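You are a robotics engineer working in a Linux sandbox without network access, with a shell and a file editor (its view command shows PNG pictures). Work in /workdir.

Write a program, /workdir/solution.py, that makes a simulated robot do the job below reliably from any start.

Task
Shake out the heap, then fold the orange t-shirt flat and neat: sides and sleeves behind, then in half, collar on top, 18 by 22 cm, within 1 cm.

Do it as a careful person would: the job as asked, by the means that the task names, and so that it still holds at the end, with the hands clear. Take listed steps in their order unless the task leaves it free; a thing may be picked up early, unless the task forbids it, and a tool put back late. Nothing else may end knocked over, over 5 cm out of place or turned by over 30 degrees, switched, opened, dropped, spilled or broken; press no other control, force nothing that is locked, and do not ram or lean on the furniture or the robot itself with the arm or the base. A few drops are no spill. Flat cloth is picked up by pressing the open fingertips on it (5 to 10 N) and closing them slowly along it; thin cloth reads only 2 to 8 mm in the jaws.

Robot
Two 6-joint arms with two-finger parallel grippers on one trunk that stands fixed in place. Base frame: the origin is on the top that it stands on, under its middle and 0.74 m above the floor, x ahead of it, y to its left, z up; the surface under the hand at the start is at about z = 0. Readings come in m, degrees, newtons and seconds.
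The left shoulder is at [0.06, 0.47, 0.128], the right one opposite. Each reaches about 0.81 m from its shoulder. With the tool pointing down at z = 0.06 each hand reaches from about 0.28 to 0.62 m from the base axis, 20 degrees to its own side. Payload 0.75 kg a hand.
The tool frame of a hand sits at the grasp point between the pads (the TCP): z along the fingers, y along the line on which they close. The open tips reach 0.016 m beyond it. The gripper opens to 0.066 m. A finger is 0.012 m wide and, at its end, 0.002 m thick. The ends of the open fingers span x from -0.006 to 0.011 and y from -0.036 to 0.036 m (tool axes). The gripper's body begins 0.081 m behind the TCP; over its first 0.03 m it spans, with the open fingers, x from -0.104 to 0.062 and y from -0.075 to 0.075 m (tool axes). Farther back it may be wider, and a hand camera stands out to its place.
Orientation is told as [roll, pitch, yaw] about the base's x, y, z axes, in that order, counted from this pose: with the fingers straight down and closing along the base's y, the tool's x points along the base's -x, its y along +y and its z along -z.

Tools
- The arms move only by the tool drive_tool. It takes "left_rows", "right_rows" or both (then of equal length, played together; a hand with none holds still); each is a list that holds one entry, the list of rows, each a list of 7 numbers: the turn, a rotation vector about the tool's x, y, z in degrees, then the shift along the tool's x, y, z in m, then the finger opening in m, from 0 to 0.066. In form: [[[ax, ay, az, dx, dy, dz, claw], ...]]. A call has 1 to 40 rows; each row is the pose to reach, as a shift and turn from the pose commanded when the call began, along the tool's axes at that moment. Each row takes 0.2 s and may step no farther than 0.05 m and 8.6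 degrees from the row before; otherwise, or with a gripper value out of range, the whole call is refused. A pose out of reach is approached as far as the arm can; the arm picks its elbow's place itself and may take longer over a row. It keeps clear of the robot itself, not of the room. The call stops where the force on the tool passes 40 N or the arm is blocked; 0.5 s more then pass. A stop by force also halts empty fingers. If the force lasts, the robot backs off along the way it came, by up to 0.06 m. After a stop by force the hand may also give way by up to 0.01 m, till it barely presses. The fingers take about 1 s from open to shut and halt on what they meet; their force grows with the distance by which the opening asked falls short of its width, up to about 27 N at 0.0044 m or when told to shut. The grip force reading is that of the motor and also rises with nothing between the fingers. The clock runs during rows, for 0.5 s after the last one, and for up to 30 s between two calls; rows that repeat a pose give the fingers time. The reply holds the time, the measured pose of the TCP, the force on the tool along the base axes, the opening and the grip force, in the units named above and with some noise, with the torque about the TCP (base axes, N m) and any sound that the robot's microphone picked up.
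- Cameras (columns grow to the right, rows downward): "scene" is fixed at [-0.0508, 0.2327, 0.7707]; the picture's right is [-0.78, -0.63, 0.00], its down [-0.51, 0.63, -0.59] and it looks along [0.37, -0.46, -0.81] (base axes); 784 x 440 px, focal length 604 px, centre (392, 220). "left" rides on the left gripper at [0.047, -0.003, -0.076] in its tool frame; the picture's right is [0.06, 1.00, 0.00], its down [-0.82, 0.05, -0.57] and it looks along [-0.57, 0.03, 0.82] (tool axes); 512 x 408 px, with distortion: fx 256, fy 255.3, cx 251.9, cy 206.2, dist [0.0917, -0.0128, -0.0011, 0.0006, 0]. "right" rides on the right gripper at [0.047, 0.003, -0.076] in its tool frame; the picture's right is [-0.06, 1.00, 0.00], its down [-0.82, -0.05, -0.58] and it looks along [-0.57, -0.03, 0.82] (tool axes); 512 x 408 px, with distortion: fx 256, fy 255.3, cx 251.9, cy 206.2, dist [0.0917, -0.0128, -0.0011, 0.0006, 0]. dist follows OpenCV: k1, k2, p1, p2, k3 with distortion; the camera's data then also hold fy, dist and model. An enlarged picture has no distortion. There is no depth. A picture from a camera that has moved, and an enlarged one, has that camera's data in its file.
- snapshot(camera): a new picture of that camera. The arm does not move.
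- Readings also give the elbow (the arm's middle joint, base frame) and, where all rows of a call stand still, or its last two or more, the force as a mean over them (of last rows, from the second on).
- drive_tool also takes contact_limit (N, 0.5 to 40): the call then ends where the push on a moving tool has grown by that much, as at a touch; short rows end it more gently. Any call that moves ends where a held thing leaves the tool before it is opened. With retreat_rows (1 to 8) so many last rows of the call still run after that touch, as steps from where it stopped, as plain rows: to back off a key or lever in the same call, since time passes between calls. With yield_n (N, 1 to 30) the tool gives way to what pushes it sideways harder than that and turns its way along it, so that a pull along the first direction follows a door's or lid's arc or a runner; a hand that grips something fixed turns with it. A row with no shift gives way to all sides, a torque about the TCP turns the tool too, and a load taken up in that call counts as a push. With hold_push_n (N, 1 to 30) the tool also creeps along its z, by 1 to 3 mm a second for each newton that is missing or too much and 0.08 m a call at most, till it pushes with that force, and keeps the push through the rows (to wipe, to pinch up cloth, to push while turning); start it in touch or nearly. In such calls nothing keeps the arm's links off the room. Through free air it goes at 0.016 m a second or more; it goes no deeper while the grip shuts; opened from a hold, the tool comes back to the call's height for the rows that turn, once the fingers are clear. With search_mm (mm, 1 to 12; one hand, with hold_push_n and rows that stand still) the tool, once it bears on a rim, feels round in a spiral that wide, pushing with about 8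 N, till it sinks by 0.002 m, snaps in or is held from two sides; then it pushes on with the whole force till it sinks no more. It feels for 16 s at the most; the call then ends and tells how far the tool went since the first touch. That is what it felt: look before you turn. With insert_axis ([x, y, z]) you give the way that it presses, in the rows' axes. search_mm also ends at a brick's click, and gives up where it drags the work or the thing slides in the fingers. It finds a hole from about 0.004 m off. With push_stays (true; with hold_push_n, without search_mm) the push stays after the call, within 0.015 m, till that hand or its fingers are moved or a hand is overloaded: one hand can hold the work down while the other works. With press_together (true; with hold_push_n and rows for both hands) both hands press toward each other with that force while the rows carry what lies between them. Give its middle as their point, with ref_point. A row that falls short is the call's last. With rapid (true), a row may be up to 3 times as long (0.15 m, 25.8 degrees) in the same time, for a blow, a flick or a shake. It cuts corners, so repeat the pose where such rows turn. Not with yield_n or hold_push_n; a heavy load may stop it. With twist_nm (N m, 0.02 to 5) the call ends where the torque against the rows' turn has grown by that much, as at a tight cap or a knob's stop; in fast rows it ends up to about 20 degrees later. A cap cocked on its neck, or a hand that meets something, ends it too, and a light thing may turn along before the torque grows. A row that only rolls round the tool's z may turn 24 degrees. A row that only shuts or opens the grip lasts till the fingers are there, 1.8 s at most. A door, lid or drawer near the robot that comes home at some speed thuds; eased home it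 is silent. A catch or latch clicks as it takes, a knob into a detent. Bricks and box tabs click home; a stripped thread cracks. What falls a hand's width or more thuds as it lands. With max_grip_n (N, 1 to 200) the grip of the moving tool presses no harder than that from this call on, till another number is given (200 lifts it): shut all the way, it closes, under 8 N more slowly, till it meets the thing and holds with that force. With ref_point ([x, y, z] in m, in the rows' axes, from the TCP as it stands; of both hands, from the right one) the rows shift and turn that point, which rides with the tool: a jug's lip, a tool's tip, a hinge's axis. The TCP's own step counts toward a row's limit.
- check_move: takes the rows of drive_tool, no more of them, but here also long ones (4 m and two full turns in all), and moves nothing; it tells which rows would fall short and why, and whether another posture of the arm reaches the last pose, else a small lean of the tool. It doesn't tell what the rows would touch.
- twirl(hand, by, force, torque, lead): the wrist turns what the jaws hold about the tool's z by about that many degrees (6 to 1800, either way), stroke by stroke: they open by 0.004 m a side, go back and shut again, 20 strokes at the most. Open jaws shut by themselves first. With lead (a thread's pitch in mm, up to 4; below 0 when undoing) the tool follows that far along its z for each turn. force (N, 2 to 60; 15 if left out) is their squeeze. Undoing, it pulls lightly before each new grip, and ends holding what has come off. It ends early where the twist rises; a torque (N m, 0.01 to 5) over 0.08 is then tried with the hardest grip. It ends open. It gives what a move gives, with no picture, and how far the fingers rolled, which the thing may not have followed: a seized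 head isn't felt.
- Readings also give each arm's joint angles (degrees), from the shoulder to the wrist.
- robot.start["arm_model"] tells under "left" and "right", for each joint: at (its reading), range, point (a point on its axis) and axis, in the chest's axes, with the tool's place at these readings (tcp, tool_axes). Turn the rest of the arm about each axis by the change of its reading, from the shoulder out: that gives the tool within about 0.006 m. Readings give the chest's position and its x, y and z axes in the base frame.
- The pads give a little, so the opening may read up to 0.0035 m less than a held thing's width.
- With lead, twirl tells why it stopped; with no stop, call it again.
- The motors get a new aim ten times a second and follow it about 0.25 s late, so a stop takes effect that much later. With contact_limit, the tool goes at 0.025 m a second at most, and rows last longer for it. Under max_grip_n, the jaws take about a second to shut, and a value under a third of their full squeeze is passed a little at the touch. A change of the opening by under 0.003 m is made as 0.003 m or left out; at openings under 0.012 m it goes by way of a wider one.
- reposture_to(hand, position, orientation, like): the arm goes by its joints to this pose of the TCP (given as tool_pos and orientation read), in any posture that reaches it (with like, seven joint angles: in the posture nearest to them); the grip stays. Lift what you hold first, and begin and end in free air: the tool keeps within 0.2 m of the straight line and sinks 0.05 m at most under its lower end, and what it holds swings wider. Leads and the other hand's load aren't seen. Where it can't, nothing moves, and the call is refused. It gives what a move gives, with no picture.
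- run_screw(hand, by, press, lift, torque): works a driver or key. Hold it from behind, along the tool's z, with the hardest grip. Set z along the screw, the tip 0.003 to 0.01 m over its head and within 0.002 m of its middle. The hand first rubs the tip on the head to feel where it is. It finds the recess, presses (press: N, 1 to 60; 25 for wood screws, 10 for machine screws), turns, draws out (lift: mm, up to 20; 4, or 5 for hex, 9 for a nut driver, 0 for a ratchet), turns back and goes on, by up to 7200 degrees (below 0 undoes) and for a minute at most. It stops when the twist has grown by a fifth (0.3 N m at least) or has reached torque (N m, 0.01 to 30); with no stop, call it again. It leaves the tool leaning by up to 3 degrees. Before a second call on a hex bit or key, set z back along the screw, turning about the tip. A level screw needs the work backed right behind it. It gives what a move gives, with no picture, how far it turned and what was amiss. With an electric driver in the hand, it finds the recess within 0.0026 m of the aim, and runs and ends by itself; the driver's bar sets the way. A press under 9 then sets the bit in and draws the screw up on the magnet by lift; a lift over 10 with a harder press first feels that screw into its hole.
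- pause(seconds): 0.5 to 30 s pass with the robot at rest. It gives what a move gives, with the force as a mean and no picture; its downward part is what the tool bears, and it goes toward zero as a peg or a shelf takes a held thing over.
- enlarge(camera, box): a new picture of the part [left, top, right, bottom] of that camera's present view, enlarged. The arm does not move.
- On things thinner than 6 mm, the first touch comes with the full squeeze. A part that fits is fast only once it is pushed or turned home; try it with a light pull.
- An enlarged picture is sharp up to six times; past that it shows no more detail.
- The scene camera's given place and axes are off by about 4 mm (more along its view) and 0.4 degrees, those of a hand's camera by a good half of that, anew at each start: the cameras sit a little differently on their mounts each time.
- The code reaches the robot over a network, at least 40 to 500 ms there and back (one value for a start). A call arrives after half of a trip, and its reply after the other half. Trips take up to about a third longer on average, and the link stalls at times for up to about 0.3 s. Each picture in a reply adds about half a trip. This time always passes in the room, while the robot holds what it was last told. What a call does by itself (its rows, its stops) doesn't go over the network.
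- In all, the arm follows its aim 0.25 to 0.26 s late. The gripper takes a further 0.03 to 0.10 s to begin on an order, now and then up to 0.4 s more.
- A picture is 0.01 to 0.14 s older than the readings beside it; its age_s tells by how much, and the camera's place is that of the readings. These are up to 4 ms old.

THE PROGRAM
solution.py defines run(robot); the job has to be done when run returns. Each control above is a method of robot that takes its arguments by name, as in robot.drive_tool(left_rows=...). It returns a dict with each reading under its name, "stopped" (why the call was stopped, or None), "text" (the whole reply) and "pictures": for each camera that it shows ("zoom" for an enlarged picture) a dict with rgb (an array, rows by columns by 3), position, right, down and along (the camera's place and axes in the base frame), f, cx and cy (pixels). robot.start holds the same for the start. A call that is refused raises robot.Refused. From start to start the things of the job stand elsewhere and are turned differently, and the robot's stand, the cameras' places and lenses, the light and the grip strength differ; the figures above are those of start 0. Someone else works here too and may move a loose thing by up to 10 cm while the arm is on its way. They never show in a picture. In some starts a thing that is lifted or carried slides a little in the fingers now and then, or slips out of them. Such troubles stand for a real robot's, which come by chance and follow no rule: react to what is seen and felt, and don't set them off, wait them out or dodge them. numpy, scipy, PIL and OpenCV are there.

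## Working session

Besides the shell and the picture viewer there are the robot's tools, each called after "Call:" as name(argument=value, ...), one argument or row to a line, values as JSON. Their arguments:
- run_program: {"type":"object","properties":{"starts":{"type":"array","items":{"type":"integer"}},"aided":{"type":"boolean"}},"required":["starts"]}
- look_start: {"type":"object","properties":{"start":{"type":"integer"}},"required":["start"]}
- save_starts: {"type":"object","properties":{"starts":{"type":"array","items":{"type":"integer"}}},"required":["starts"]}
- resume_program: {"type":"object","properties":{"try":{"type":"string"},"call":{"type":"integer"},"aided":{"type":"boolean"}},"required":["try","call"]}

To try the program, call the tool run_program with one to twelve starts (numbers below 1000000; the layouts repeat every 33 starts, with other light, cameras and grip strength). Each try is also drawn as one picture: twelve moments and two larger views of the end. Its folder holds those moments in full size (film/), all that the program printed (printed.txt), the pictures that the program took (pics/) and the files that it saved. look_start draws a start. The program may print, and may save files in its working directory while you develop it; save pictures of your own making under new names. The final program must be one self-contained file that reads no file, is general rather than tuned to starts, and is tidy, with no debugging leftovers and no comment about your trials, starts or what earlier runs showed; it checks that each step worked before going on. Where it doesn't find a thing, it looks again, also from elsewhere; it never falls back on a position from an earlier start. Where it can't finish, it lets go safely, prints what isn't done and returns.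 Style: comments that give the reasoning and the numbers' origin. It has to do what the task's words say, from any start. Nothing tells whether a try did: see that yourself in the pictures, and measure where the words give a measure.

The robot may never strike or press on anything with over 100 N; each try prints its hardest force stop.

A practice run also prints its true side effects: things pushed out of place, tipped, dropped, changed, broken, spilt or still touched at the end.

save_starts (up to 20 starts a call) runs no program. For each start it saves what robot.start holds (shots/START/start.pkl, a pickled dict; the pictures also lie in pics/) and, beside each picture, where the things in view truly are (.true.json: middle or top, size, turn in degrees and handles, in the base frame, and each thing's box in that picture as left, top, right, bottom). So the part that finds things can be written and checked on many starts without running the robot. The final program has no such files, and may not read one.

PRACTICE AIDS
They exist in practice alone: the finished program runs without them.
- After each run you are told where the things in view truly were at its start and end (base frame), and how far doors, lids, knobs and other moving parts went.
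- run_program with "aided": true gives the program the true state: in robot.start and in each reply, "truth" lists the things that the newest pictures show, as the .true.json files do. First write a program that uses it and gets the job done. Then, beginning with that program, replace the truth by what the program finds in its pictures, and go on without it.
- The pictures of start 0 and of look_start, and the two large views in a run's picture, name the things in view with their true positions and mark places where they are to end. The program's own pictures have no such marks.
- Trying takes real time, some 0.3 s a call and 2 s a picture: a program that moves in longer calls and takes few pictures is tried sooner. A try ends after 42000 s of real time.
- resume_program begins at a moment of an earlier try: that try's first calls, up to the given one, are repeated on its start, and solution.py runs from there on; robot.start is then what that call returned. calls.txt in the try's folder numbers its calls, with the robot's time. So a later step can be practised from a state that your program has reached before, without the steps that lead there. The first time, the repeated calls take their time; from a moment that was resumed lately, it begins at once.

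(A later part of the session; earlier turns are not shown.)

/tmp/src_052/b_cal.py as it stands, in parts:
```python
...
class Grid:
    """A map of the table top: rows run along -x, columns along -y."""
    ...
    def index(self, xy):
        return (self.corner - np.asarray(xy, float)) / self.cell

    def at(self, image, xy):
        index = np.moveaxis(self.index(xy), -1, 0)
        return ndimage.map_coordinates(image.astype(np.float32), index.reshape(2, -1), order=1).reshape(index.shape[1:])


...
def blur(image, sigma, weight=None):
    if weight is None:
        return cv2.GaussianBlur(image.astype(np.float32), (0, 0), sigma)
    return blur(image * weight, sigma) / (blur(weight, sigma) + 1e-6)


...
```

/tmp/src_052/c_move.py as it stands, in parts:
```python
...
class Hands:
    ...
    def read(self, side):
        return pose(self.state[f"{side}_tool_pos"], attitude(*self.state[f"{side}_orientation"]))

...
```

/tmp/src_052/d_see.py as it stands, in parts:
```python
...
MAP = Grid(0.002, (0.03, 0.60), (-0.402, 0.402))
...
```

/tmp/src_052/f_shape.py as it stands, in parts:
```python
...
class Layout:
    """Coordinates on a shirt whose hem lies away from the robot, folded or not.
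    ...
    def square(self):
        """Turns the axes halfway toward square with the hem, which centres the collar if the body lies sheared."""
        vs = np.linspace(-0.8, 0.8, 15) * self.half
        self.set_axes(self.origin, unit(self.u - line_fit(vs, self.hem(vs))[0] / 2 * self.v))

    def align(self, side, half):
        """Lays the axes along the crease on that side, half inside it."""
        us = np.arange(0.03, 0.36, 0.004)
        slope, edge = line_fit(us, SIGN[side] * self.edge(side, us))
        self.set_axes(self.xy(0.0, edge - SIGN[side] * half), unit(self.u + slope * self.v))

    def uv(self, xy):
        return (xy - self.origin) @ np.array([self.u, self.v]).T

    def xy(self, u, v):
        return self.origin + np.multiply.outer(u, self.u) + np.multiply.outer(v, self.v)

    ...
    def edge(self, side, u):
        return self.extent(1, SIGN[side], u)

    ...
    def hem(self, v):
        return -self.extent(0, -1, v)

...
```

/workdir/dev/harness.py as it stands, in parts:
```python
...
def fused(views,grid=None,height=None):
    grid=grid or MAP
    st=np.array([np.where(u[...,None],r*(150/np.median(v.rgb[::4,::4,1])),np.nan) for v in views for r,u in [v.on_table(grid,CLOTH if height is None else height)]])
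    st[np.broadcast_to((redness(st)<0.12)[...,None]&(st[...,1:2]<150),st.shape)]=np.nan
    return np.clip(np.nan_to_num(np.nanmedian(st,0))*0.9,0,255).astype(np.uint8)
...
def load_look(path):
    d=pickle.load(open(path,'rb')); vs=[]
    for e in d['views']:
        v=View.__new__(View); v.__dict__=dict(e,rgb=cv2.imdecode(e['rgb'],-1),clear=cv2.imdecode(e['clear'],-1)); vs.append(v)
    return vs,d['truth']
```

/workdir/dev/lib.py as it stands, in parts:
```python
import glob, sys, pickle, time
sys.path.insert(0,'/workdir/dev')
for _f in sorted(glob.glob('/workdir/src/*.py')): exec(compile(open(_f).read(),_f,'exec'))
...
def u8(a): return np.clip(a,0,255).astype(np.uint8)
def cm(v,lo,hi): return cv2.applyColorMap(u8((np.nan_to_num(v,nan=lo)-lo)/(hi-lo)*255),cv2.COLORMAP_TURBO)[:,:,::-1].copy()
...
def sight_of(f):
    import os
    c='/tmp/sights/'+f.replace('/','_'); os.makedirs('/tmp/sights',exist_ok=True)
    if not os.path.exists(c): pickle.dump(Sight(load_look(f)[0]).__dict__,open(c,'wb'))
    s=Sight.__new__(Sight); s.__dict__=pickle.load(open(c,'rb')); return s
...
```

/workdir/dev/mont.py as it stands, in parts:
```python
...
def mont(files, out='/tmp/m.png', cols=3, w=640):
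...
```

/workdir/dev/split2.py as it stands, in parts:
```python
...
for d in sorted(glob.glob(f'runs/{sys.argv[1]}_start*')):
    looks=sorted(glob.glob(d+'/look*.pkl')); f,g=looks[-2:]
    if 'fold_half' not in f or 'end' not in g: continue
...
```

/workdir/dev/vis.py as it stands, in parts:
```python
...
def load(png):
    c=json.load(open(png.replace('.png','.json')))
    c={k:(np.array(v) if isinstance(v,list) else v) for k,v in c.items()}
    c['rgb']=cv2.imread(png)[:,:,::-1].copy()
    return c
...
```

Call:
run_program(
  starts=[118,119,120,121,122,123,124,125,126,127],
)

```text
start 118: the program ran to its end; ended at 396 s after 255 calls; force stops 0; side effects: none; picture: runs/053_start118/film.png
truly, at the start (base frame, m): orange t-shirt middle [0.334, 0.101, 0.032], its own corners (two of the hem, then the upper outer ends) [[0.256, 0.117, 0.001], [0.329, 0.106, 0.001], [0.357, -0.007, 0.001], [0.3, 0.19, 0.001]], the middle of its top edge [0.41, 0.058, 0.005], 21% lying open
truly, at the end (base frame, m): orange t-shirt middle [0.404, -0.006, 0.014], its own corners (two of the hem, then the upper outer ends) [[0.522, 0.021, 0.012], [0.523, -0.033, 0.017], [0.356, 0.027, 0.012], [0.41, -0.063, 0.014]], the middle of its top edge [0.483, -0.019, 0.015], 26% lying open
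The shirt is folded to 16.8 by 22.6 cm.
Not done: that is more than 1 cm off 18 by 22 cm.

start 119: the program ran to its end; ended at 379 s after 255 calls; force stops 0; side effects: none; picture: runs/053_start119/film.png
truly, at the start (base frame, m): orange t-shirt middle [0.257, 0.031, 0.032], its own corners (two of the hem, then the upper outer ends) [[0.179, 0.019, 0.001], [0.25, 0.034, 0.001], [0.316, -0.062, 0.001], [0.195, 0.103, 0.001]], the middle of its top edge [0.343, 0.017, 0.005], 21% lying open
truly, at the end (base frame, m): orange t-shirt middle [0.412, 0.001, 0.012], its own corners (two of the hem, then the upper outer ends) [[0.522, 0.031, 0.009], [0.529, -0.002, 0.014], [0.379, 0.043, 0.009], [0.407, -0.037, 0.017]], the middle of its top edge [0.5, -0.009, 0.012], 27% lying open
The shirt is folded to 18.0 by 22.4 cm.

start 120: the program ran to its end; ended at 499 s after 255 calls; force stops 0; side effects: none; picture: runs/053_start120/film.png
truly, at the start (base frame, m): orange t-shirt middle [0.285, 0.051, 0.032], its own corners (two of the hem, then the upper outer ends) [[0.206, 0.057, 0.001], [0.279, 0.055, 0.001], [0.32, -0.054, 0.001], [0.242, 0.135, 0.001]], the middle of its top edge [0.365, 0.017, 0.005], 20% lying open
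truly, at the end (base frame, m): orange t-shirt middle [0.42, -0.01, 0.012], its own corners (two of the hem, then the upper outer ends) [[0.53, 0.025, 0.011], [0.527, -0.035, 0.009], [0.41, 0.007, 0.008], [0.414, -0.042, 0.017]], the middle of its top edge [0.507, 0.005, 0.006], 27% lying open
The shirt is folded to 18.5 by 21.9 cm.

start 121: the program ran to its end; ended at 439 s after 299 calls; force stops 0; side effects: none; picture: runs/053_start121/film.png
truly, at the start (base frame, m): orange t-shirt middle [0.236, 0.07, 0.032], its own corners (two of the hem, then the upper outer ends) [[0.158, 0.055, 0.001], [0.229, 0.072, 0.001], [0.297, -0.022, 0.001], [0.172, 0.139, 0.001]], the middle of its top edge [0.322, 0.058, 0.005], 21% lying open
truly, at the end (base frame, m): orange t-shirt middle [0.409, 0.003, 0.013], its own corners (two of the hem, then the upper outer ends) [[0.529, 0.034, 0.013], [0.528, -0.014, 0.012], [0.359, 0.019, 0.005], [0.411, -0.037, 0.014]], the middle of its top edge [0.492, -0.009, 0.012], 28% lying open
The shirt is folded to 18.0 by 22.3 cm.

start 122: the program ran to its end; ended at 431 s after 258 calls; force stops 0; side effects: none; picture: runs/053_start122/film.png
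truly, at the start (base frame, m): orange t-shirt middle [0.333, 0.027, 0.032], its own corners (two of the hem, then the upper outer ends) [[0.256, 0.045, 0.001], [0.328, 0.032, 0.001], [0.354, -0.082, 0.001], [0.302, 0.116, 0.001]], the middle of its top edge [0.408, -0.018, 0.005], 21% lying open
truly, at the end (base frame, m): orange t-shirt middle [0.408, 0.002, 0.012], its own corners (two of the hem, then the upper outer ends) [[0.529, 0.028, 0.012], [0.53, -0.023, 0.014], [0.369, 0.033, 0.012], [0.38, -0.038, 0.025]], the middle of its top edge [0.488, -0.009, 0.006], 29% lying open
The shirt is folded to 18.5 by 23.1 cm.
Not done: that is more than 1 cm off 18 by 22 cm.

start 123: the program ran to its end; ended at 377 s after 254 calls; force stops 0; side effects: none; picture: runs/053_start123/film.png
truly, at the start (base frame, m): orange t-shirt middle [0.303, 0.001, 0.032], its own corners (two of the hem, then the upper outer ends) [[0.232, -0.035, 0.001], [0.295, 0.001, 0.001], [0.388, -0.07, 0.001], [0.222, 0.049, 0.001]], the middle of its top edge [0.389, 0.013, 0.005], 20% lying open
truly, at the end (base frame, m): orange t-shirt middle [0.41, -0.011, 0.013], its own corners (two of the hem, then the upper outer ends) [[0.525, 0.012, 0.019], [0.529, -0.051, 0.018], [0.386, -0.017, 0.007], [0.396, -0.046, 0.025]], the middle of its top edge [0.481, -0.013, 0.006], 28% lying open
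The shirt is folded to 18.1 by 22.2 cm.

start 124: the program ran to its end; ended at 367 s after 254 calls; force stops 0; side effects: none; picture: runs/053_start124/film.png
truly, at the start (base frame, m): orange t-shirt middle [0.264, -0.094, 0.032], its own corners (two of the hem, then the upper outer ends) [[0.185, -0.089, 0.001], [0.258, -0.09, 0.001], [0.301, -0.198, 0.001], [0.219, -0.011, 0.001]], the middle of its top edge [0.344, -0.127, 0.005], 21% lying open
truly, at the end (base frame, m): orange t-shirt middle [0.415, -0.001, 0.013], its own corners (two of the hem, then the upper outer ends) [[0.531, 0.02, 0.011], [0.532, -0.032, 0.018], [0.399, 0.028, 0.01], [0.404, -0.051, 0.013]], the middle of its top edge [0.484, -0.009, 0.006], 26% lying open
The shirt is folded to 17.7 by 21.8 cm.

start 125: the program ran to its end; ended at 365 s after 255 calls; force stops 0; side effects: none; picture: runs/053_start125/film.png
truly, at the start (base frame, m): orange t-shirt middle [0.267, 0.017, 0.032], its own corners (two of the hem, then the upper outer ends) [[0.189, 0.005, 0.001], [0.26, 0.02, 0.001], [0.326, -0.076, 0.001], [0.205, 0.089, 0.001]], the middle of its top edge [0.353, 0.003, 0.005], 21% lying open
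truly, at the end (base frame, m): orange t-shirt middle [0.43, -0.002, 0.012], its own corners (two of the hem, then the upper outer ends) [[0.541, 0.026, 0.015], [0.546, -0.014, 0.012], [0.402, 0.028, 0.01], [0.423, -0.034, 0.013]], the middle of its top edge [0.514, -0.004, 0.006], 27% lying open
The shirt is folded to 17.8 by 21.7 cm.

start 126: the program ran to its end; ended at 406 s after 255 calls; force stops 0; side effects: none; picture: runs/053_start126/film.png
truly, at the start (base frame, m): orange t-shirt middle [0.328, 0.039, 0.032], its own corners (two of the hem, then the upper outer ends) [[0.249, 0.034, 0.001], [0.321, 0.043, 0.001], [0.378, -0.059, 0.001], [0.272, 0.116, 0.001]], the middle of its top edge [0.412, 0.017, 0.005], 21% lying open
truly, at the end (base frame, m): orange t-shirt middle [0.411, 0.0, 0.013], its own corners (two of the hem, then the upper outer ends) [[0.53, 0.03, 0.013], [0.526, -0.012, 0.014], [0.352, -0.004, 0.008], [0.396, -0.036, 0.017]], the middle of its top edge [0.491, -0.002, 0.006], 27% lying open
The shirt is folded to 17.6 by 22.4 cm.

start 127: the program ran to its end; ended at 372 s after 255 calls; force stops 0; side effects: none; picture: runs/053_start127/film.png
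truly, at the start (base frame, m): orange t-shirt middle [0.29, -0.021, 0.032], its own corners (two of the hem, then the upper outer ends) [[0.212, -0.035, 0.001], [0.283, -0.018, 0.001], [0.352, -0.112, 0.001], [0.225, 0.049, 0.001]], the middle of its top edge [0.376, -0.032, 0.005], 21% lying open
truly, at the end (base frame, m): orange t-shirt middle [0.418, -0.005, 0.013], its own corners (two of the hem, then the upper outer ends) [[0.531, 0.023, 0.013], [0.533, -0.028, 0.016], [0.399, 0.011, 0.01], [0.396, -0.045, 0.02]], the middle of its top edge [0.504, -0.009, 0.006], 26% lying open
The shirt is folded to 17.8 by 21.5 cm.
```

Call:
save_starts(
  starts=[118,119,120,121,122,123,124,125,126,127],
)

```text
shots/118: start.pkl, pics/000_scene.true.json, pics/000_right.true.json, pics/000_left.true.json
shots/119: start.pkl, pics/000_scene.true.json, pics/000_right.true.json, pics/000_left.true.json
shots/120: start.pkl, pics/000_scene.true.json, pics/000_right.true.json, pics/000_left.true.json
shots/121: start.pkl, pics/000_scene.true.json, pics/000_right.true.json, pics/000_left.true.json
shots/122: start.pkl, pics/000_scene.true.json, pics/000_right.true.json, pics/000_left.true.json
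shots/123: start.pkl, pics/000_scene.true.json, pics/000_right.true.json, pics/000_left.true.json
shots/124: start.pkl, pics/000_scene.true.json, pics/000_right.true.json, pics/000_left.true.json
shots/125: start.pkl, pics/000_scene.true.json, pics/000_right.true.json, pics/000_left.true.json
shots/126: start.pkl, pics/000_scene.true.json, pics/000_right.true.json, pics/000_left.true.json
shots/127: start.pkl, pics/000_scene.true.json, pics/000_right.true.json, pics/000_left.true.json
```

```bash
cd /workdir; (python3 dev/rebuild.py 053 118 119 120 121 122 > /tmp/r1.txt 2>&1 &  python3 dev/rebuild.py 053 123 124 125 126 127 > /tmp/r2.txt 2>&1; wait); cat /tmp/r1.txt /tmp/r2.txt | tail
```

```text
(no output)
```

```bash
cd /workdir; (python3 dev/rebuild.py 051 32 107 108 109 > /tmp/r1.txt 2>&1 &  python3 dev/rebuild.py 051 112 114 115 116 117 > /tmp/r2.txt 2>&1; wait); cat > dev/wid2.py <<'E'
import sys,re,glob,numpy as np
np.set_printoptions(linewidth=220,suppress=True,precision=2)
rows=[]
for run in sys.argv[1:]:
    R=[]
    for d in sorted(glob.glob(f'runs/{run}_start*')):
        txt=open(d+'/log.txt').read(); S=[]
        for m in re.finditer(r'^STEP (\w+) half (\S+) len (\S+) .*size \[(.*?)\].*\nEDGES \[(.*?)\] \[(.*?)\] top \[(.*?)\]',txt,re.M):
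            S.append(dict(tag=m[1],half=float(m[2]),len=float(m[3]),size=np.array(m[4].split(),float)*1000,l=np.array(m[5].split(),float),r=np.array(m[6].split(),float),top=np.array(m[7].split(),float)))
        T=[s['tag'] for s in S]
        if 'fold_half' not in T or 'end' not in T: continue
        i=T.index('fold_sider'); a=S[i-1]; b=[s for s in S if s['tag']=='fold_sider'][-1]; j=max(k for k in range(len(T)) if T[k]=='fold_half'); c=S[j]; f=S[j+1]; e=S[-1]
        w0=(a['l']+a['r'])[1:5].mean(); w1=(b['l']+b['r'])[1:5].mean(); t1=b['l'][7:10].mean()+b['r'][1:5].mean(); W=c['l']+c['r']
        R.append([int(d.split('start')[1]),w0,w1,t1,W[0:2].mean(),W[2:4].mean(),W[4:6].mean(),W[6:8].mean(),W[8:10].mean(),f['size'][0],e['size'][0],c['len']*1000,c['top'].mean(),f['size'][1],e['size'][1]])
    R=np.array(R); print(run,'start w0 w1 top1 | strip hem..top (5) | Wf W | len top Lf L'); print(R.round().astype(int),R.mean(0),R.std(0,ddof=1),sep='\n'); rows.append(R-R.mean(0))
R=np.vstack(rows); print(np.corrcoef(R[:,1:].T)[[3,4,5,6,7,9,13]]); print(R.std(0))
for y,xs in ((10,[4,5,6,7,8]),(10,[6]),(10,[7]),(10,[6,7]),(5,[2]),(7,[2,3]),(14,[12]),(14,[13])):
    c,res,*_=np.linalg.lstsq(R[:,xs],R[:,y],rcond=None); print(y,xs,c,np.sqrt(res/len(R)))
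E
python3 dev/wid2.py 050 051 053
```

```text
050 start w0 w1 top1 | strip hem..top (5) | Wf W | len top Lf L
[[100 314 232 230 176 174 174 170 172 182 183 439 427 223 226]
 [101 310 230 224 167 168 167 163 164 179 177 441 422 222 227]
 [102 314 240 240 182 182 183 180 178 187 188 433 421 214 224]
 [103 312 238 233 169 177 176 174 168 184 184 426 416 227 231]
 [104 316 247 246 174 174 171 170 174 183 185 435 425 216 224]
 [106 313 238 242 166 174 172 169 173 182 182 433 419 220 227]
 [ 94 315 240 228 175 179 180 176 173 182 184 427 414 215 221]
 [ 95 314 240 235 170 176 175 173 176 186 186 435 421 216 216]
 [ 96 316 241 242 175 172 172 170 164 182 182 429 418 224 225]
 [ 97 318 243 235 176 177 174 171 172 180 182 428 419 219 223]
 [ 99 314 252 236 173 176 177 172 159 182 180 423 402 228 236]]
[ 99.73 314.27 240.09 235.52 172.82 175.45 174.59 171.64 170.32 182.64 183.   431.73 418.56 220.36 225.45]
[3.9  1.95 5.91 6.71 4.68 3.64 4.43 4.28 5.78 2.34 2.97 5.62 6.64 4.84 5.16]
051 start w0 w1 top1 | strip hem..top (5) | Wf W | len top Lf L
[[107 315 248 248 177 182 182 180 173 188 188 432 422 220 222]
 [108 314 244 243 172 171 173 170 171 179 180 440 428 225 227]
 [109 312 238 234 167 176 173 174 169 185 184 428 414 218 220]
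 [111 312 240 238 180 182 180 175 175 189 190 434 418 211 212]
 [112 316 247 241 177 178 175 168 169 185 185 425 417 214 215]
 [113 313 238 236 179 180 176 171 170 187 187 437 422 221 222]
 [114 316 249 242 174 183 182 178 174 186 185 438 425 225 225]
 [115 314 239 240 174 172 172 168 173 182 184 431 421 218 221]
 [116 313 239 238 166 170 170 168 165 176 176 436 425 223 225]
 [117 314 242 242 168 168 167 167 168 173 174 428 417 220 221]
 [ 32 314 239 239 185 182 180 176 179 188 187 433 418 224 225]]
[104.91 313.95 242.05 239.96 174.5  176.68 175.45 172.14 171.41 183.45 183.64 432.91 420.58 219.91 221.36]
[24.4   1.26  4.22  3.81  5.92  5.54  5.05  4.53  3.83  5.32  5.01  4.68  4.36  4.48  4.5 ]
053 start w0 w1 top1 | strip hem..top (5) | Wf W | len top Lf L
[[118 314 246 245 161 161 160 156 157 168 168 431 416 224 226]
 [119 314 252 246 167 171 170 167 166 179 180 440 427 216 224]
 [120 317 243 237 179 178 175 174 175 185 185 441 428 221 218]
 [121 314 246 242 167 179 178 174 172 178 180 429 411 223 222]
 [122 316 249 241 173 181 180 172 169 183 185 436 424 226 231]
 [123 314 238 236 172 171 171 166 170 182 180 435 422 216 222]
 [124 318 241 231 171 174 168 166 170 176 177 435 421 217 218]
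 [125 316 246 244 168 171 172 171 177 178 179 436 421 213 217]
 [126 314 247 247 166 167 169 166 172 175 176 431 421 227 224]
 [127 317 240 231 171 165 165 166 164 175 178 432 413 213 215]]
[122.5  315.1  244.7  239.99 169.5  171.8  170.8  167.75 169.25 177.9  178.8  434.6  420.54 219.6  221.7 ]
[3.03 1.59 4.22 5.97 4.86 6.43 5.94 5.37 5.78 4.86 4.83 3.92 5.61 5.25 4.83]
[[ 0.49  0.05 -0.09  1.    0.67  0.63  0.58  0.51  0.7   0.74  0.12  0.13 -0.23 -0.23]
 [ 0.28  0.26  0.02  0.67  1.    0.94  0.87  0.58  0.84  0.85  0.02  0.03 -0.06 -0.06]
 [ 0.18  0.32  0.11  0.63  0.94  1.    0.92  0.57  0.79  0.8   0.01  0.01  0.01  0.05]
 [ 0.26  0.26  0.1   0.58  0.87  0.92  1.    0.64  0.75  0.79  0.    0.   -0.1  -0.11]
 [ 0.28 -0.06  0.15  0.51  0.58  0.57  0.64  1.    0.58  0.66  0.27  0.37 -0.36 -0.42]
 [ 0.26  0.12  0.04  0.74  0.85  0.8   0.79  0.66  0.96  1.    0.16  0.19 -0.31 -0.28]
 [-0.31  0.27  0.23 -0.23 -0.06  0.05 -0.11 -0.42 -0.19 -0.28 -0.   -0.04  0.83  1.  ]]
[13.91  1.55  4.63  5.35  4.94  5.04  4.9   4.5   4.94  4.15  4.14  4.59  5.35  4.62  4.61]
10 [4, 5, 6, 7, 8] [ 0.22  0.47 -0.09  0.11  0.16] [1.83]
10 [6] [0.68] [2.47]
10 [7] [0.72] [2.56]
10 [6, 7] [0.44 0.28] [2.42]
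5 [2] [0.28] [4.86]
7 [2, 3] [ 0.35 -0.12] [4.32]
14 [12] [-0.03] [4.6]
14 [13] [0.83] [2.54]
```

```bash
cd /workdir; cat > /tmp/sn.py <<'E'
import re,glob,numpy as np
np.set_printoptions(linewidth=200,suppress=True,precision=1)
for step in ('fold_sider','fold_sidel'):
  print(step,'| hem hand v: down shut held | far hand v | own corner: down shut held end | left hem corner x4 | right hem corner x4 | w')
  for d in sorted(glob.glob('runs/050_start*')):
    S={}
    for m in re.finditer(r'^SNAP '+step+r' (\w+) hands (.*) own (.*) neck (.*) corners (.*) z (\S+) w (.*)',open(d+'/log.txt').read(),re.M):
        S[m[1]]=[np.array(eval(m[i])) for i in range(2,8)]
    if len(S)<4: continue
    T=('down','shut','held','end'); near=1 if step[-1]=='r' else 0
    def hemc(t):
        c=S[t][3]; c=c[np.argsort(c[:,0])[:2]]; return np.sort(c[:,1])[::-1]
    print(d[14:].rjust(3),np.array([S[t][0][near][1] for t in T[:3]]),np.array([S[t][0][1-near][1] for t in T[:3]]),np.array([S[t][1][near][1] for t in T]),np.array([hemc(t)[0] for t in T]),np.array([hemc(t)[1] for t in T]),S['shut'][5]*1000,'Wheld',hemc('held')@[1,-1],'end',hemc('end')@[1,-1],'neck',np.array([S[t][2][1] for t in T]))
E
python3 /tmp/sn.py; cat > /tmp/held.py <<'E'
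import glob,sys,os
sys.path.insert(0,'dev'); from mont import mont
out=[]
for s in (94,95,96,97,100,101):
    fs=sorted(glob.glob(f'runs/050_start{s}/pics/*.png'),key=lambda f:int(os.path.basename(f).split('_')[0]))
    names=[os.path.basename(f).split('_')[1][:-4] for f in fs]
    I=[k for k in range(len(names)-3) if names[k:k+4]==['scene','left','left','left']]
    out+=[fs[I[0]+2],fs[I[1]+2]]
mont(out,cols=4,w=400)
E
python3 /tmp/held.py
```

```text
fold_sider | hem hand v: down shut held | far hand v | own corner: down shut held end | left hem corner x4 | right hem corner x4 | w
100 [-130 -118  -67] [-219 -208   15] [-139 -122  -71  -49] [87 84 84 84] [-139 -116  -85  -87] [2.7 3.1] Wheld 169 end 171 neck [-3 -8 -7 -7]
101 [-135 -123  -61] [-214 -204   11] [-147 -126  -65  -43] [84 78 77 77] [-147 -128  -89  -89] [2.4 2.5] Wheld 166 end 166 neck [-2 -7 -6 -6]
102 [-145 -127  -57] [-217 -208   14] [-153 -129  -58  -49] [86 86 82 82] [-153 -130  -96  -98] [2.7 2.4] Wheld 178 end 180 neck [7 4 5 5]
103 [-136 -121  -62] [-223 -214   21] [-147 -127  -67  -29] [78 79 79 79] [-147 -127  -89  -82] [2.9 3.2] Wheld 168 end 161 neck [ -9 -16 -15 -15]
104 [-154 -140  -44] [-217 -206   17] [-161 -141  -44  -22] [89 87 87 87] [-161 -139  -85  -87] [2.2 2.6] Wheld 172 end 174 neck [11  7  8  8]
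106 [-136 -123  -61] [-219 -208   17] [-144 -130  -69  -38] [86 84 84 84] [-144 -127  -75  -78] [4.8 4.2] Wheld 159 end 162 neck [ 4 -2 -1 -2]
 94 [-150 -135  -50] [-216 -204   12] [-154 -137  -51  -37] [89 87 87 87] [-154 -136  -92  -93] [4.2 2.6] Wheld 179 end 180 neck [10  8  8  8]
 95 [-144 -128  -54] [-221 -210   18] [-142 -121  -47  -32] [96 95 94 94] [-142 -121  -82  -82] [2.9 4.6] Wheld 176 end 176 neck [9 4 5 5]
 96 [-147 -131  -52] [-215 -206   12] [-162 -137  -58  -37] [88 86 86 86] [-162 -136  -91  -95] [2.5 2.5] Wheld 177 end 181 neck [ 4 -1  0  0]
 97 [-147 -135  -50] [-217 -206   14] [-168 -150  -65  -41] [78 75 75 75] [-168 -150  -97 -101] [2.7 2.7] Wheld 172 end 176 neck [ 3 -2 -2 -2]
 99 [-161 -146  -36] [-226 -216   24] [-161 -144  -33  -12] [85 85 85 85] [-161 -142  -82  -82] [2.7 2.7] Wheld 167 end 167 neck [-5 -9 -8 -8]
fold_sidel | hem hand v: down shut held | far hand v | own corner: down shut held end | left hem corner x4 | right hem corner x4 | w
100 [146 134  53] [218 209 -15] [169 140  60  22] [169 140  90  82] [-150 -144 -144 -144] [4.3 3.1] Wheld 234 end 226 neck [-3  2  0  0]
101 [144 129  56] [220 210 -18] [152 126  53  18] [153 132  77  79] [-146 -146 -146 -146] [3.  2.3] Wheld 223 end 225 neck [-7 -4 -5 -5]
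102 [143 129  55] [226 215 -24] [141 131  56  26] [153 127  83  83] [-158 -156 -156 -156] [3.1 2.7] Wheld 239 end 239 neck [1 4 2 2]
103 [146 131  52] [219 209 -16] [163 127  48  31] [163 135  72  73] [-154 -153 -153 -153] [3.2 2.7] Wheld 225 end 226 neck [-6 -3 -4 -4]
104 [149 134  49] [213 205 -11] [163 135  51  27] [163 135  90  95] [-157 -155 -155 -155] [2.9 2.9] Wheld 245 end 250 neck [-1  2  1  1]
106 [144 130  55] [224 217 -23] [147 133  58   8] [157 133  87  85] [-148 -143 -142 -142] [2.9 4.1] Wheld 229 end 227 neck [2 7 6 6]
 94 [151 139  46] [221 212 -18] [157 146  52  28] [157 146  85  91] [-161 -153 -153 -153] [3.8 4.5] Wheld 238 end 244 neck [10 15 13 13]
 95 [137 124  61] [217 207 -13] [159 133  70  45] [163 131  99  99] [-147 -141 -141 -141] [4.4 3.8] Wheld 240 end 240 neck [2 7 5 5]
 96 [144 131  56] [225 215 -22] [148 125  50  41] [148 130  90  89] [-168 -162 -161 -162] [2.5 2.7] Wheld 251 end 251 neck [-1  4  2  2]
 97 [151 139  46] [227 216 -22] [149 135  41  16] [149 135  78  82] [-170 -164 -164 -164] [3.4 2. ] Wheld 242 end 246 neck [1 6 5 5]
 99 [141 125  57] [224 216 -22] [158 131  63  43] [157 130  89  97] [-150 -150 -151 -151] [3.1 2. ] Wheld 240 end 248 neck [3 6 2 2]
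```

View /tmp/m.png

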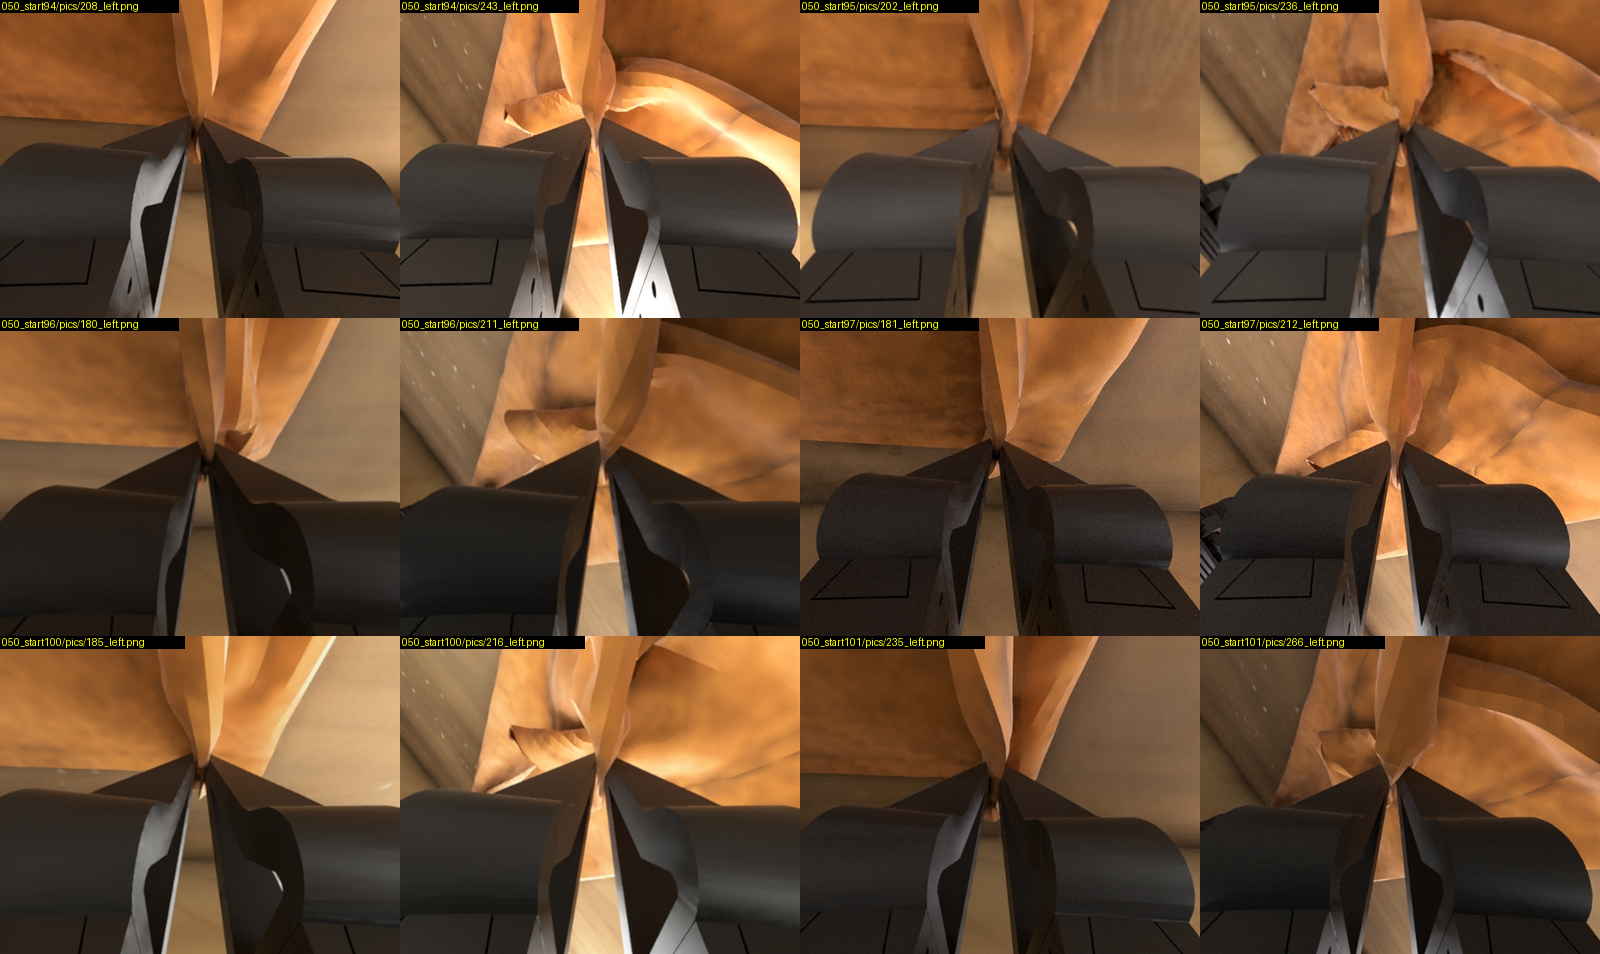

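```bash
cd /workdir; cat > dev/both.py <<'E'
import sys; sys.path.insert(0,'/workdir/dev')
from lib import *
np.set_printoptions(precision=1)
us=np.array([0.03,0.10,0.17,0.24,0.31,0.37]); A=[]
def edges(S,F,side):
    G=copy.copy(F); G.points=MAP.xy[S.mask]; G.cells=G.uv(G.points)
    return np.array([G.edge(side,u+np.linspace(-0.015,0.015,7)).mean() for u in us])*1000
import copy
for run in sys.argv[1:]:
    for d in sorted(glob.glob(f'runs/{run}_start*')):
        fs=sorted(glob.glob(d+'/look*.pkl')); T=[f.split('_',2)[2][:-4] for f in fs]
        if 'fold_half' not in T: continue
        i=T.index('fold_sider'); j=T.index('fold_half'); S0,S1,S1b,S2=(sight_of(fs[k]) for k in (i-1,i,j-1,j))
        F=Layout(S0); F.square(); c=(0.173 if run!='053' else 0.1715)/2
        first=edges(S1,F,'left')-c*1000; slide1=(edges(S1,F,'right')-edges(S0,F,'right'))[:3].mean()
        F=Layout(S1b); F.align('left',c+0.0025); l0=edges(S1b,F,'left'); l1=edges(S2,F,'left'); r1=edges(S2,F,'right')-c*1000
        row=np.r_[first,slide1,l1-l0,r1,(l1+r1)[1:4].mean()+c*1000]; A.append(row)
        print(d[5:].replace('start','').ljust(8),first.round().astype(int),'%3.0f'%slide1,'| moved',(l1-l0).round().astype(int),'second',r1.round().astype(int),'W %.0f'%row[-1])
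A=np.array(A); print(A.mean(0),A.std(0),sep='\n'); np.set_printoptions(precision=2); print(np.corrcoef(A.T)[-1])
E
time python3 dev/both.py 050 051 053
```

```text
050_100  [-5 -1  2  2 -1  2]  -5 | moved [-4 -5 -5 -7 -6 -8] second [7 3 3 2 3 4] W 174
050_101  [-6 -2  0 -1 -4  0]  -1 | moved [-7 -6 -6 -6 -4 -6] second [ 3  0 -4 -6 -6 -7] W 168
050_102  [-3 -1  0 -2 -4 -2]  -3 | moved [-1  0 -1 -1  0 -1] second [9 7 7 7 5 2] W 183
050_103  [-8  1  3  3  3  3]  -0 | moved [ 1 -1 -2 -4 -5 -6] second [-3  2  3  4  3 -1] W 177
050_104  [ 7  6  1 -2 -2  1]  -1 | moved [-3 -3 -4 -3 -2 -4] second [ 0  2  1  0 -4 -4] W 173
050_106  [-3  3  3  2  2  7]  -4 | moved [-1 -4 -3 -4 -5 -9] second [-5  1  1  0  1 -1] W 173
050_94   [ 1  5  5  5  4 -2]  -5 | moved [-1 -2  0  0  0 -2] second [4 5 5 3 1 1] W 180
050_95   [ 3  6  4  0 -1 -1]  -5 | moved [-3 -3 -3 -3 -4 -5] second [4 3 3 2 4 3] W 176
050_96   [ 8  3  1  0  0 -6]  -4 | moved [-2 -2 -1 -2 -4 -5] second [ 0 -1 -3 -2 -3 -2] W 172
050_97   [3 7 6 5 5 4]  -5 | moved [-4 -3 -3 -3 -4 -4] second [6 4 0 0 1 2] W 174
050_99   [ 9 14 15 11  9  0]   1 | moved [ 2 -1 -2 -1 -3 -3] second [-1 -2 -1  0  0 -1] W 175
051_107  [1 7 6 3 4 1]  -2 | moved [-1 -3 -3 -3 -3 -2] second [ 8  8  9  8  7 -1] W 182
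051_108  [ 8  5  3  1 -1  2]  -3 | moved [-7 -7 -6 -7 -5 -5] second [ 1  3  4  2 -1 -4] W 172
051_109  [-4 -1  1 -1 -1  0]  -1 | moved [-4 -3 -5 -4 -4 -3] second [0 3 2 2 1 1] W 174
051_111  [8 3 2 1 1 0]  -3 | moved [-3 -3 -4 -4 -6 -7] second [7 9 9 6 4 2] W 180
051_112  [10  9 10  5  6  8]  -4 | moved [-3 -3 -4 -5 -7 -9] second [4 4 5 3 4 0] W 176
051_113  [-1 -1 -1 -3 -3 -5]  -3 | moved [-2 -2 -4 -2 -3  1] second [ 8  9  4  1 -1 -5] W 178
051_114  [-3  7  8  4  2  3]   0 | moved [ 2 -2 -4 -3 -4 -6] second [5 8 9 9 8 3] W 182
051_115  [-3  0 -1  0  1  3]   0 | moved [-3 -3 -2 -4 -3 -5] second [ 3  0 -1  0 -2  0] W 172
051_116  [ 1  3  2  1 -1  1]  -4 | moved [ -6  -7  -6  -8  -9 -11] second [-1  2  2  3  1 -1] W 171
051_117  [1 4 4 4 4 1]  -4 | moved [-4 -4 -5 -5 -5 -5] second [-2 -3 -4 -4  0  0] W 167
051_32   [-5 -6 -4 -5 -4 -3]  -0 | moved [ 0  0 -3 -4 -5 -5] second [9 8 7 6 6 4] W 180
053_118  [3 5 6 8 6 7]  -1 | moved [-6 -4 -4 -7 -6 -7] second [ -5  -9 -10 -11  -9  -9] W 160
053_119  [10 13 13  9  8 10]  -1 | moved [-6 -5 -6 -6 -7 -9] second [ 2  2  1  0 -2 -2] W 170
053_120  [ 3  1  0 -2 -3 -2]  -1 | moved [-1 -1 -1 -2 -2 -3] second [5 3 4 3 1 4] W 176
053_121  [-2  6 10 10  8  9]  -2 | moved [-2 -3 -5 -6 -8 -9] second [3 3 3 4 5 2] W 174
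053_122  [ 0  8 10  9  5  5]  -2 | moved [ 1  1 -2 -2 -3 -5] second [6 6 6 3 1 1] W 180
053_123  [ 0  3  2  0 -1  2]  -2 | moved [-3 -5 -5 -5 -6 -6] second [ 2  2  2  1 -1 -1] W 171
053_124  [-1  5  6  4  4  5]  -2 | moved [-4 -5 -6 -7 -7 -7] second [ 4  4  1 -1  1  2] W 170
053_125  [6 6 3 1 1 5]  -0 | moved [-5 -5 -5 -5 -5 -7] second [ 0  0  3  3  3 -1] W 171
053_126  [7 7 6 4 4 4]  -2 | moved [-6 -4 -4 -5 -4 -5] second [-1 -2 -2 -2 -1  3] W 167
053_127  [4 6 6 5 3 1]  -5 | moved [-6 -7 -5 -6 -7 -7] second [ 4 -2 -5 -3  0  0] W 165
[  1.5   4.1   4.1   2.5   1.7   2.   -2.3  -2.9  -3.2  -3.8  -4.1  -4.5  -5.4   2.8   2.6   2.1   1.4   0.8  -0.3 173.7]
[5.  4.1 4.2 3.8 3.7 3.7 1.7 2.5 2.  1.6 2.  2.  2.5 3.7 3.9 4.1 4.  3.5 3.  5.1]
[-0.25 -0.12 -0.1  -0.22 -0.2  -0.32  0.06  0.73  0.68  0.55  0.65  0.45  0.42  0.64  0.88  0.92  0.9   0.77  0.46  1.  ]
real	1m45.875s
user	2m9.153s
sys	0m12.233s
```

```bash
cd /workdir; cat > dev/flaps.py <<'E'
import sys; sys.path.insert(0,'/workdir/dev')
from lib import *
# flaps.py tag cols run_start...: enhanced top view and height
ims=[]
for n in sys.argv[3:]:
    r,s=n.split('_'); f=sorted(glob.glob(f'runs/{r}_start{s}/look*_{sys.argv[1]}.pkl'))[0]
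    vs,t=load_look(f); S=sight_of(f); L=Layout(S); k=0.0011
    U,Vv=np.meshgrid(np.arange(-0.015,0.44,k),np.arange(0.14,-0.11,-k),indexing='ij'); xy=L.xy(U,Vv)
    g=Grid(0.001,(0.05,0.58),(-0.25,0.25)); im=fused(vs,g,0.010); Y=im[...,1].astype(np.float32); im=u8(im*0.85+(2.0*(Y-blur(Y,12)))[...,None]); ix=g.index(xy).astype(np.float32); im=cv2.remap(im,ix[...,1],ix[...,0],1)
    h=cm(MAP.at(S.height,xy),0,0.035); cv2.putText(h,n,(3,12),0,0.45,(255,255,255)); ims.append(np.vstack([im,h]))
tile(ims,int(sys.argv[2]))
E
python3 dev/flaps.py fold_half 7 053_118 053_127 051_117 053_123 051_107 050_102 051_114; python3 - <<'E'
import pickle,glob,numpy as np
np.set_printoptions(precision=2,suppress=True)
seen={}
for f in glob.glob('/workdir/shots/*/start.pkl'):
    s=int(f.split('/')[-2]); p=pickle.load(open(f,'rb'))['pictures']['scene']; seen[s]=(np.array(p['position']),np.array(p['along']))
for s in sorted(seen)[-22:]: print(s,s%33,*seen[s],end=' || ' if s%2 else '\n')
E
```

```text
32 32 [-0.16  0.4   0.75] [ 0.54 -0.48 -0.69]
107 8 [ 0.63 -0.4   0.57] [-0.58  0.6  -0.54] || 108 9 [ 0.58 -0.03  0.74] [-0.6  -0.14 -0.79]
109 10 [-0.05  0.42  0.78] [ 0.51 -0.48 -0.72] || 110 11 [-0.06 -0.4   0.73] [ 0.51  0.52 -0.69]
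111 12 [-0.11  0.43  0.6 ] [ 0.47 -0.71 -0.52] || 112 13 [-0.15 -0.51  0.53] [ 0.54  0.74 -0.41]
113 14 [ 0.66 -0.    0.65] [-0.74  0.01 -0.67] || 114 15 [-0.14  0.35  0.78] [ 0.5  -0.41 -0.76]
115 16 [-0.25  0.35  0.68] [ 0.66 -0.43 -0.62] || 116 17 [-0.05  0.44  0.67] [ 0.39 -0.65 -0.65]
117 18 [-0.08  0.45  0.61] [ 0.45 -0.69 -0.57] || 118 19 [-0.25  0.37  0.63] [ 0.7  -0.46 -0.54]
119 20 [-0.22 -0.44  0.56] [ 0.61  0.65 -0.45] || 120 21 [-0.12  0.45  0.71] [ 0.45 -0.61 -0.65]
121 22 [ 0.56 -0.03  0.74] [-0.61  0.02 -0.79] || 122 23 [0.72 0.13 0.63] [-0.75 -0.12 -0.65]
123 24 [-0.13 -0.42  0.67] [ 0.6   0.53 -0.6 ] || 124 25 [ 0.14 -0.54  0.79] [ 0.09  0.61 -0.79]
125 26 [-0.16 -0.5   0.62] [ 0.5   0.68 -0.53] || 126 27 [0.62 0.4  0.53] [-0.58 -0.63 -0.52]
127 28 [-0.08 -0.41  0.75] [ 0.39  0.56 -0.73] || 
```

View /tmp/m.png

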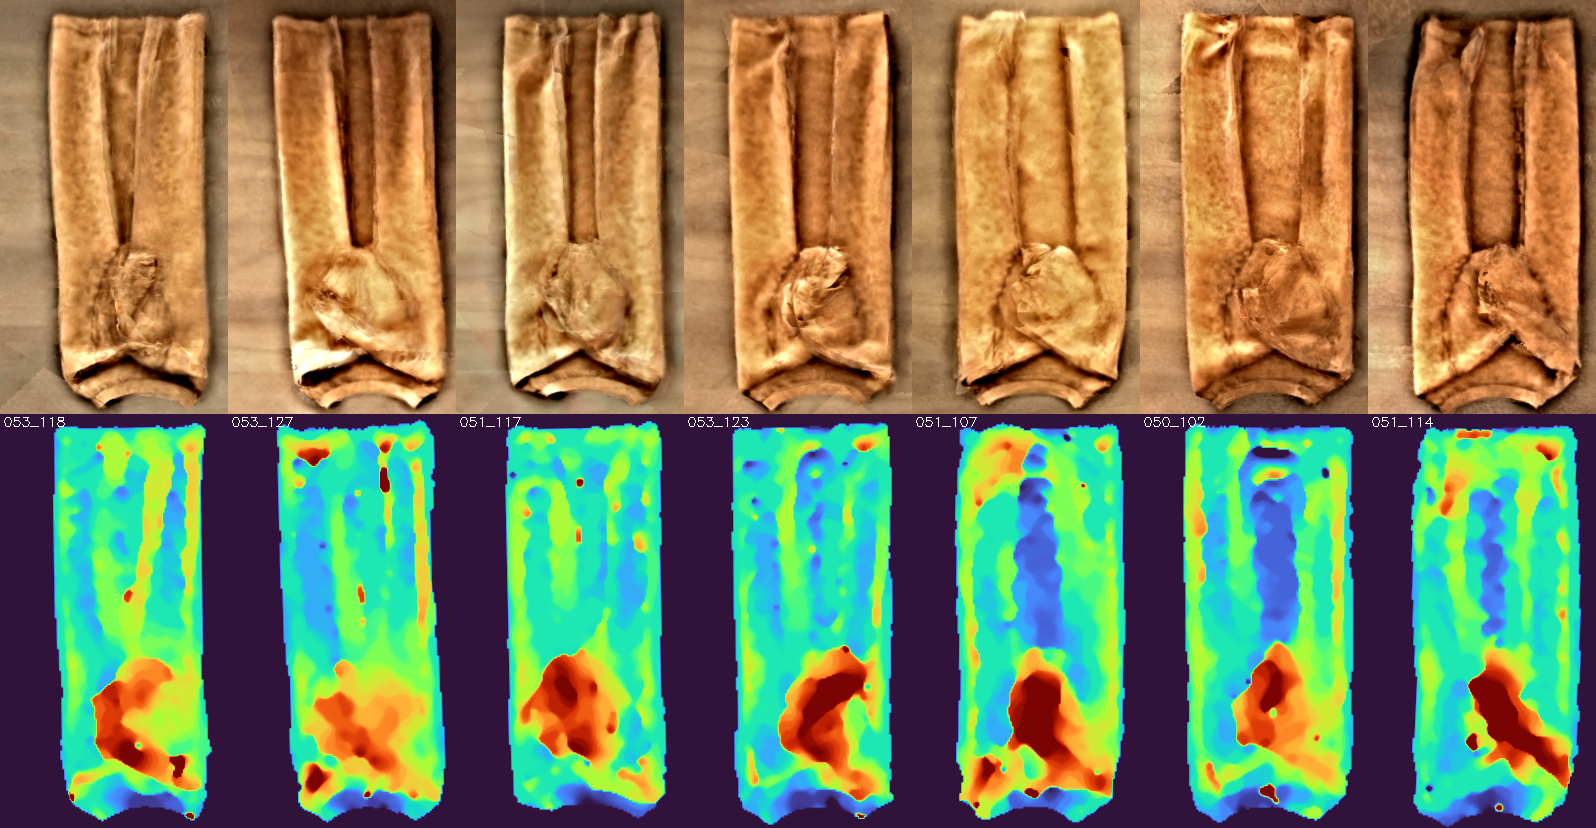

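```bash
cd /workdir; ls; wc -l solution.py; cmp solution.py dev/final_052.py && echo same; ls runs | tail -5
```

```text
dev
pics
runs
shots
solution.py
src
start0
1400 solution.py
same
053_start123
053_start124
053_start125
053_start126
053_start127
```

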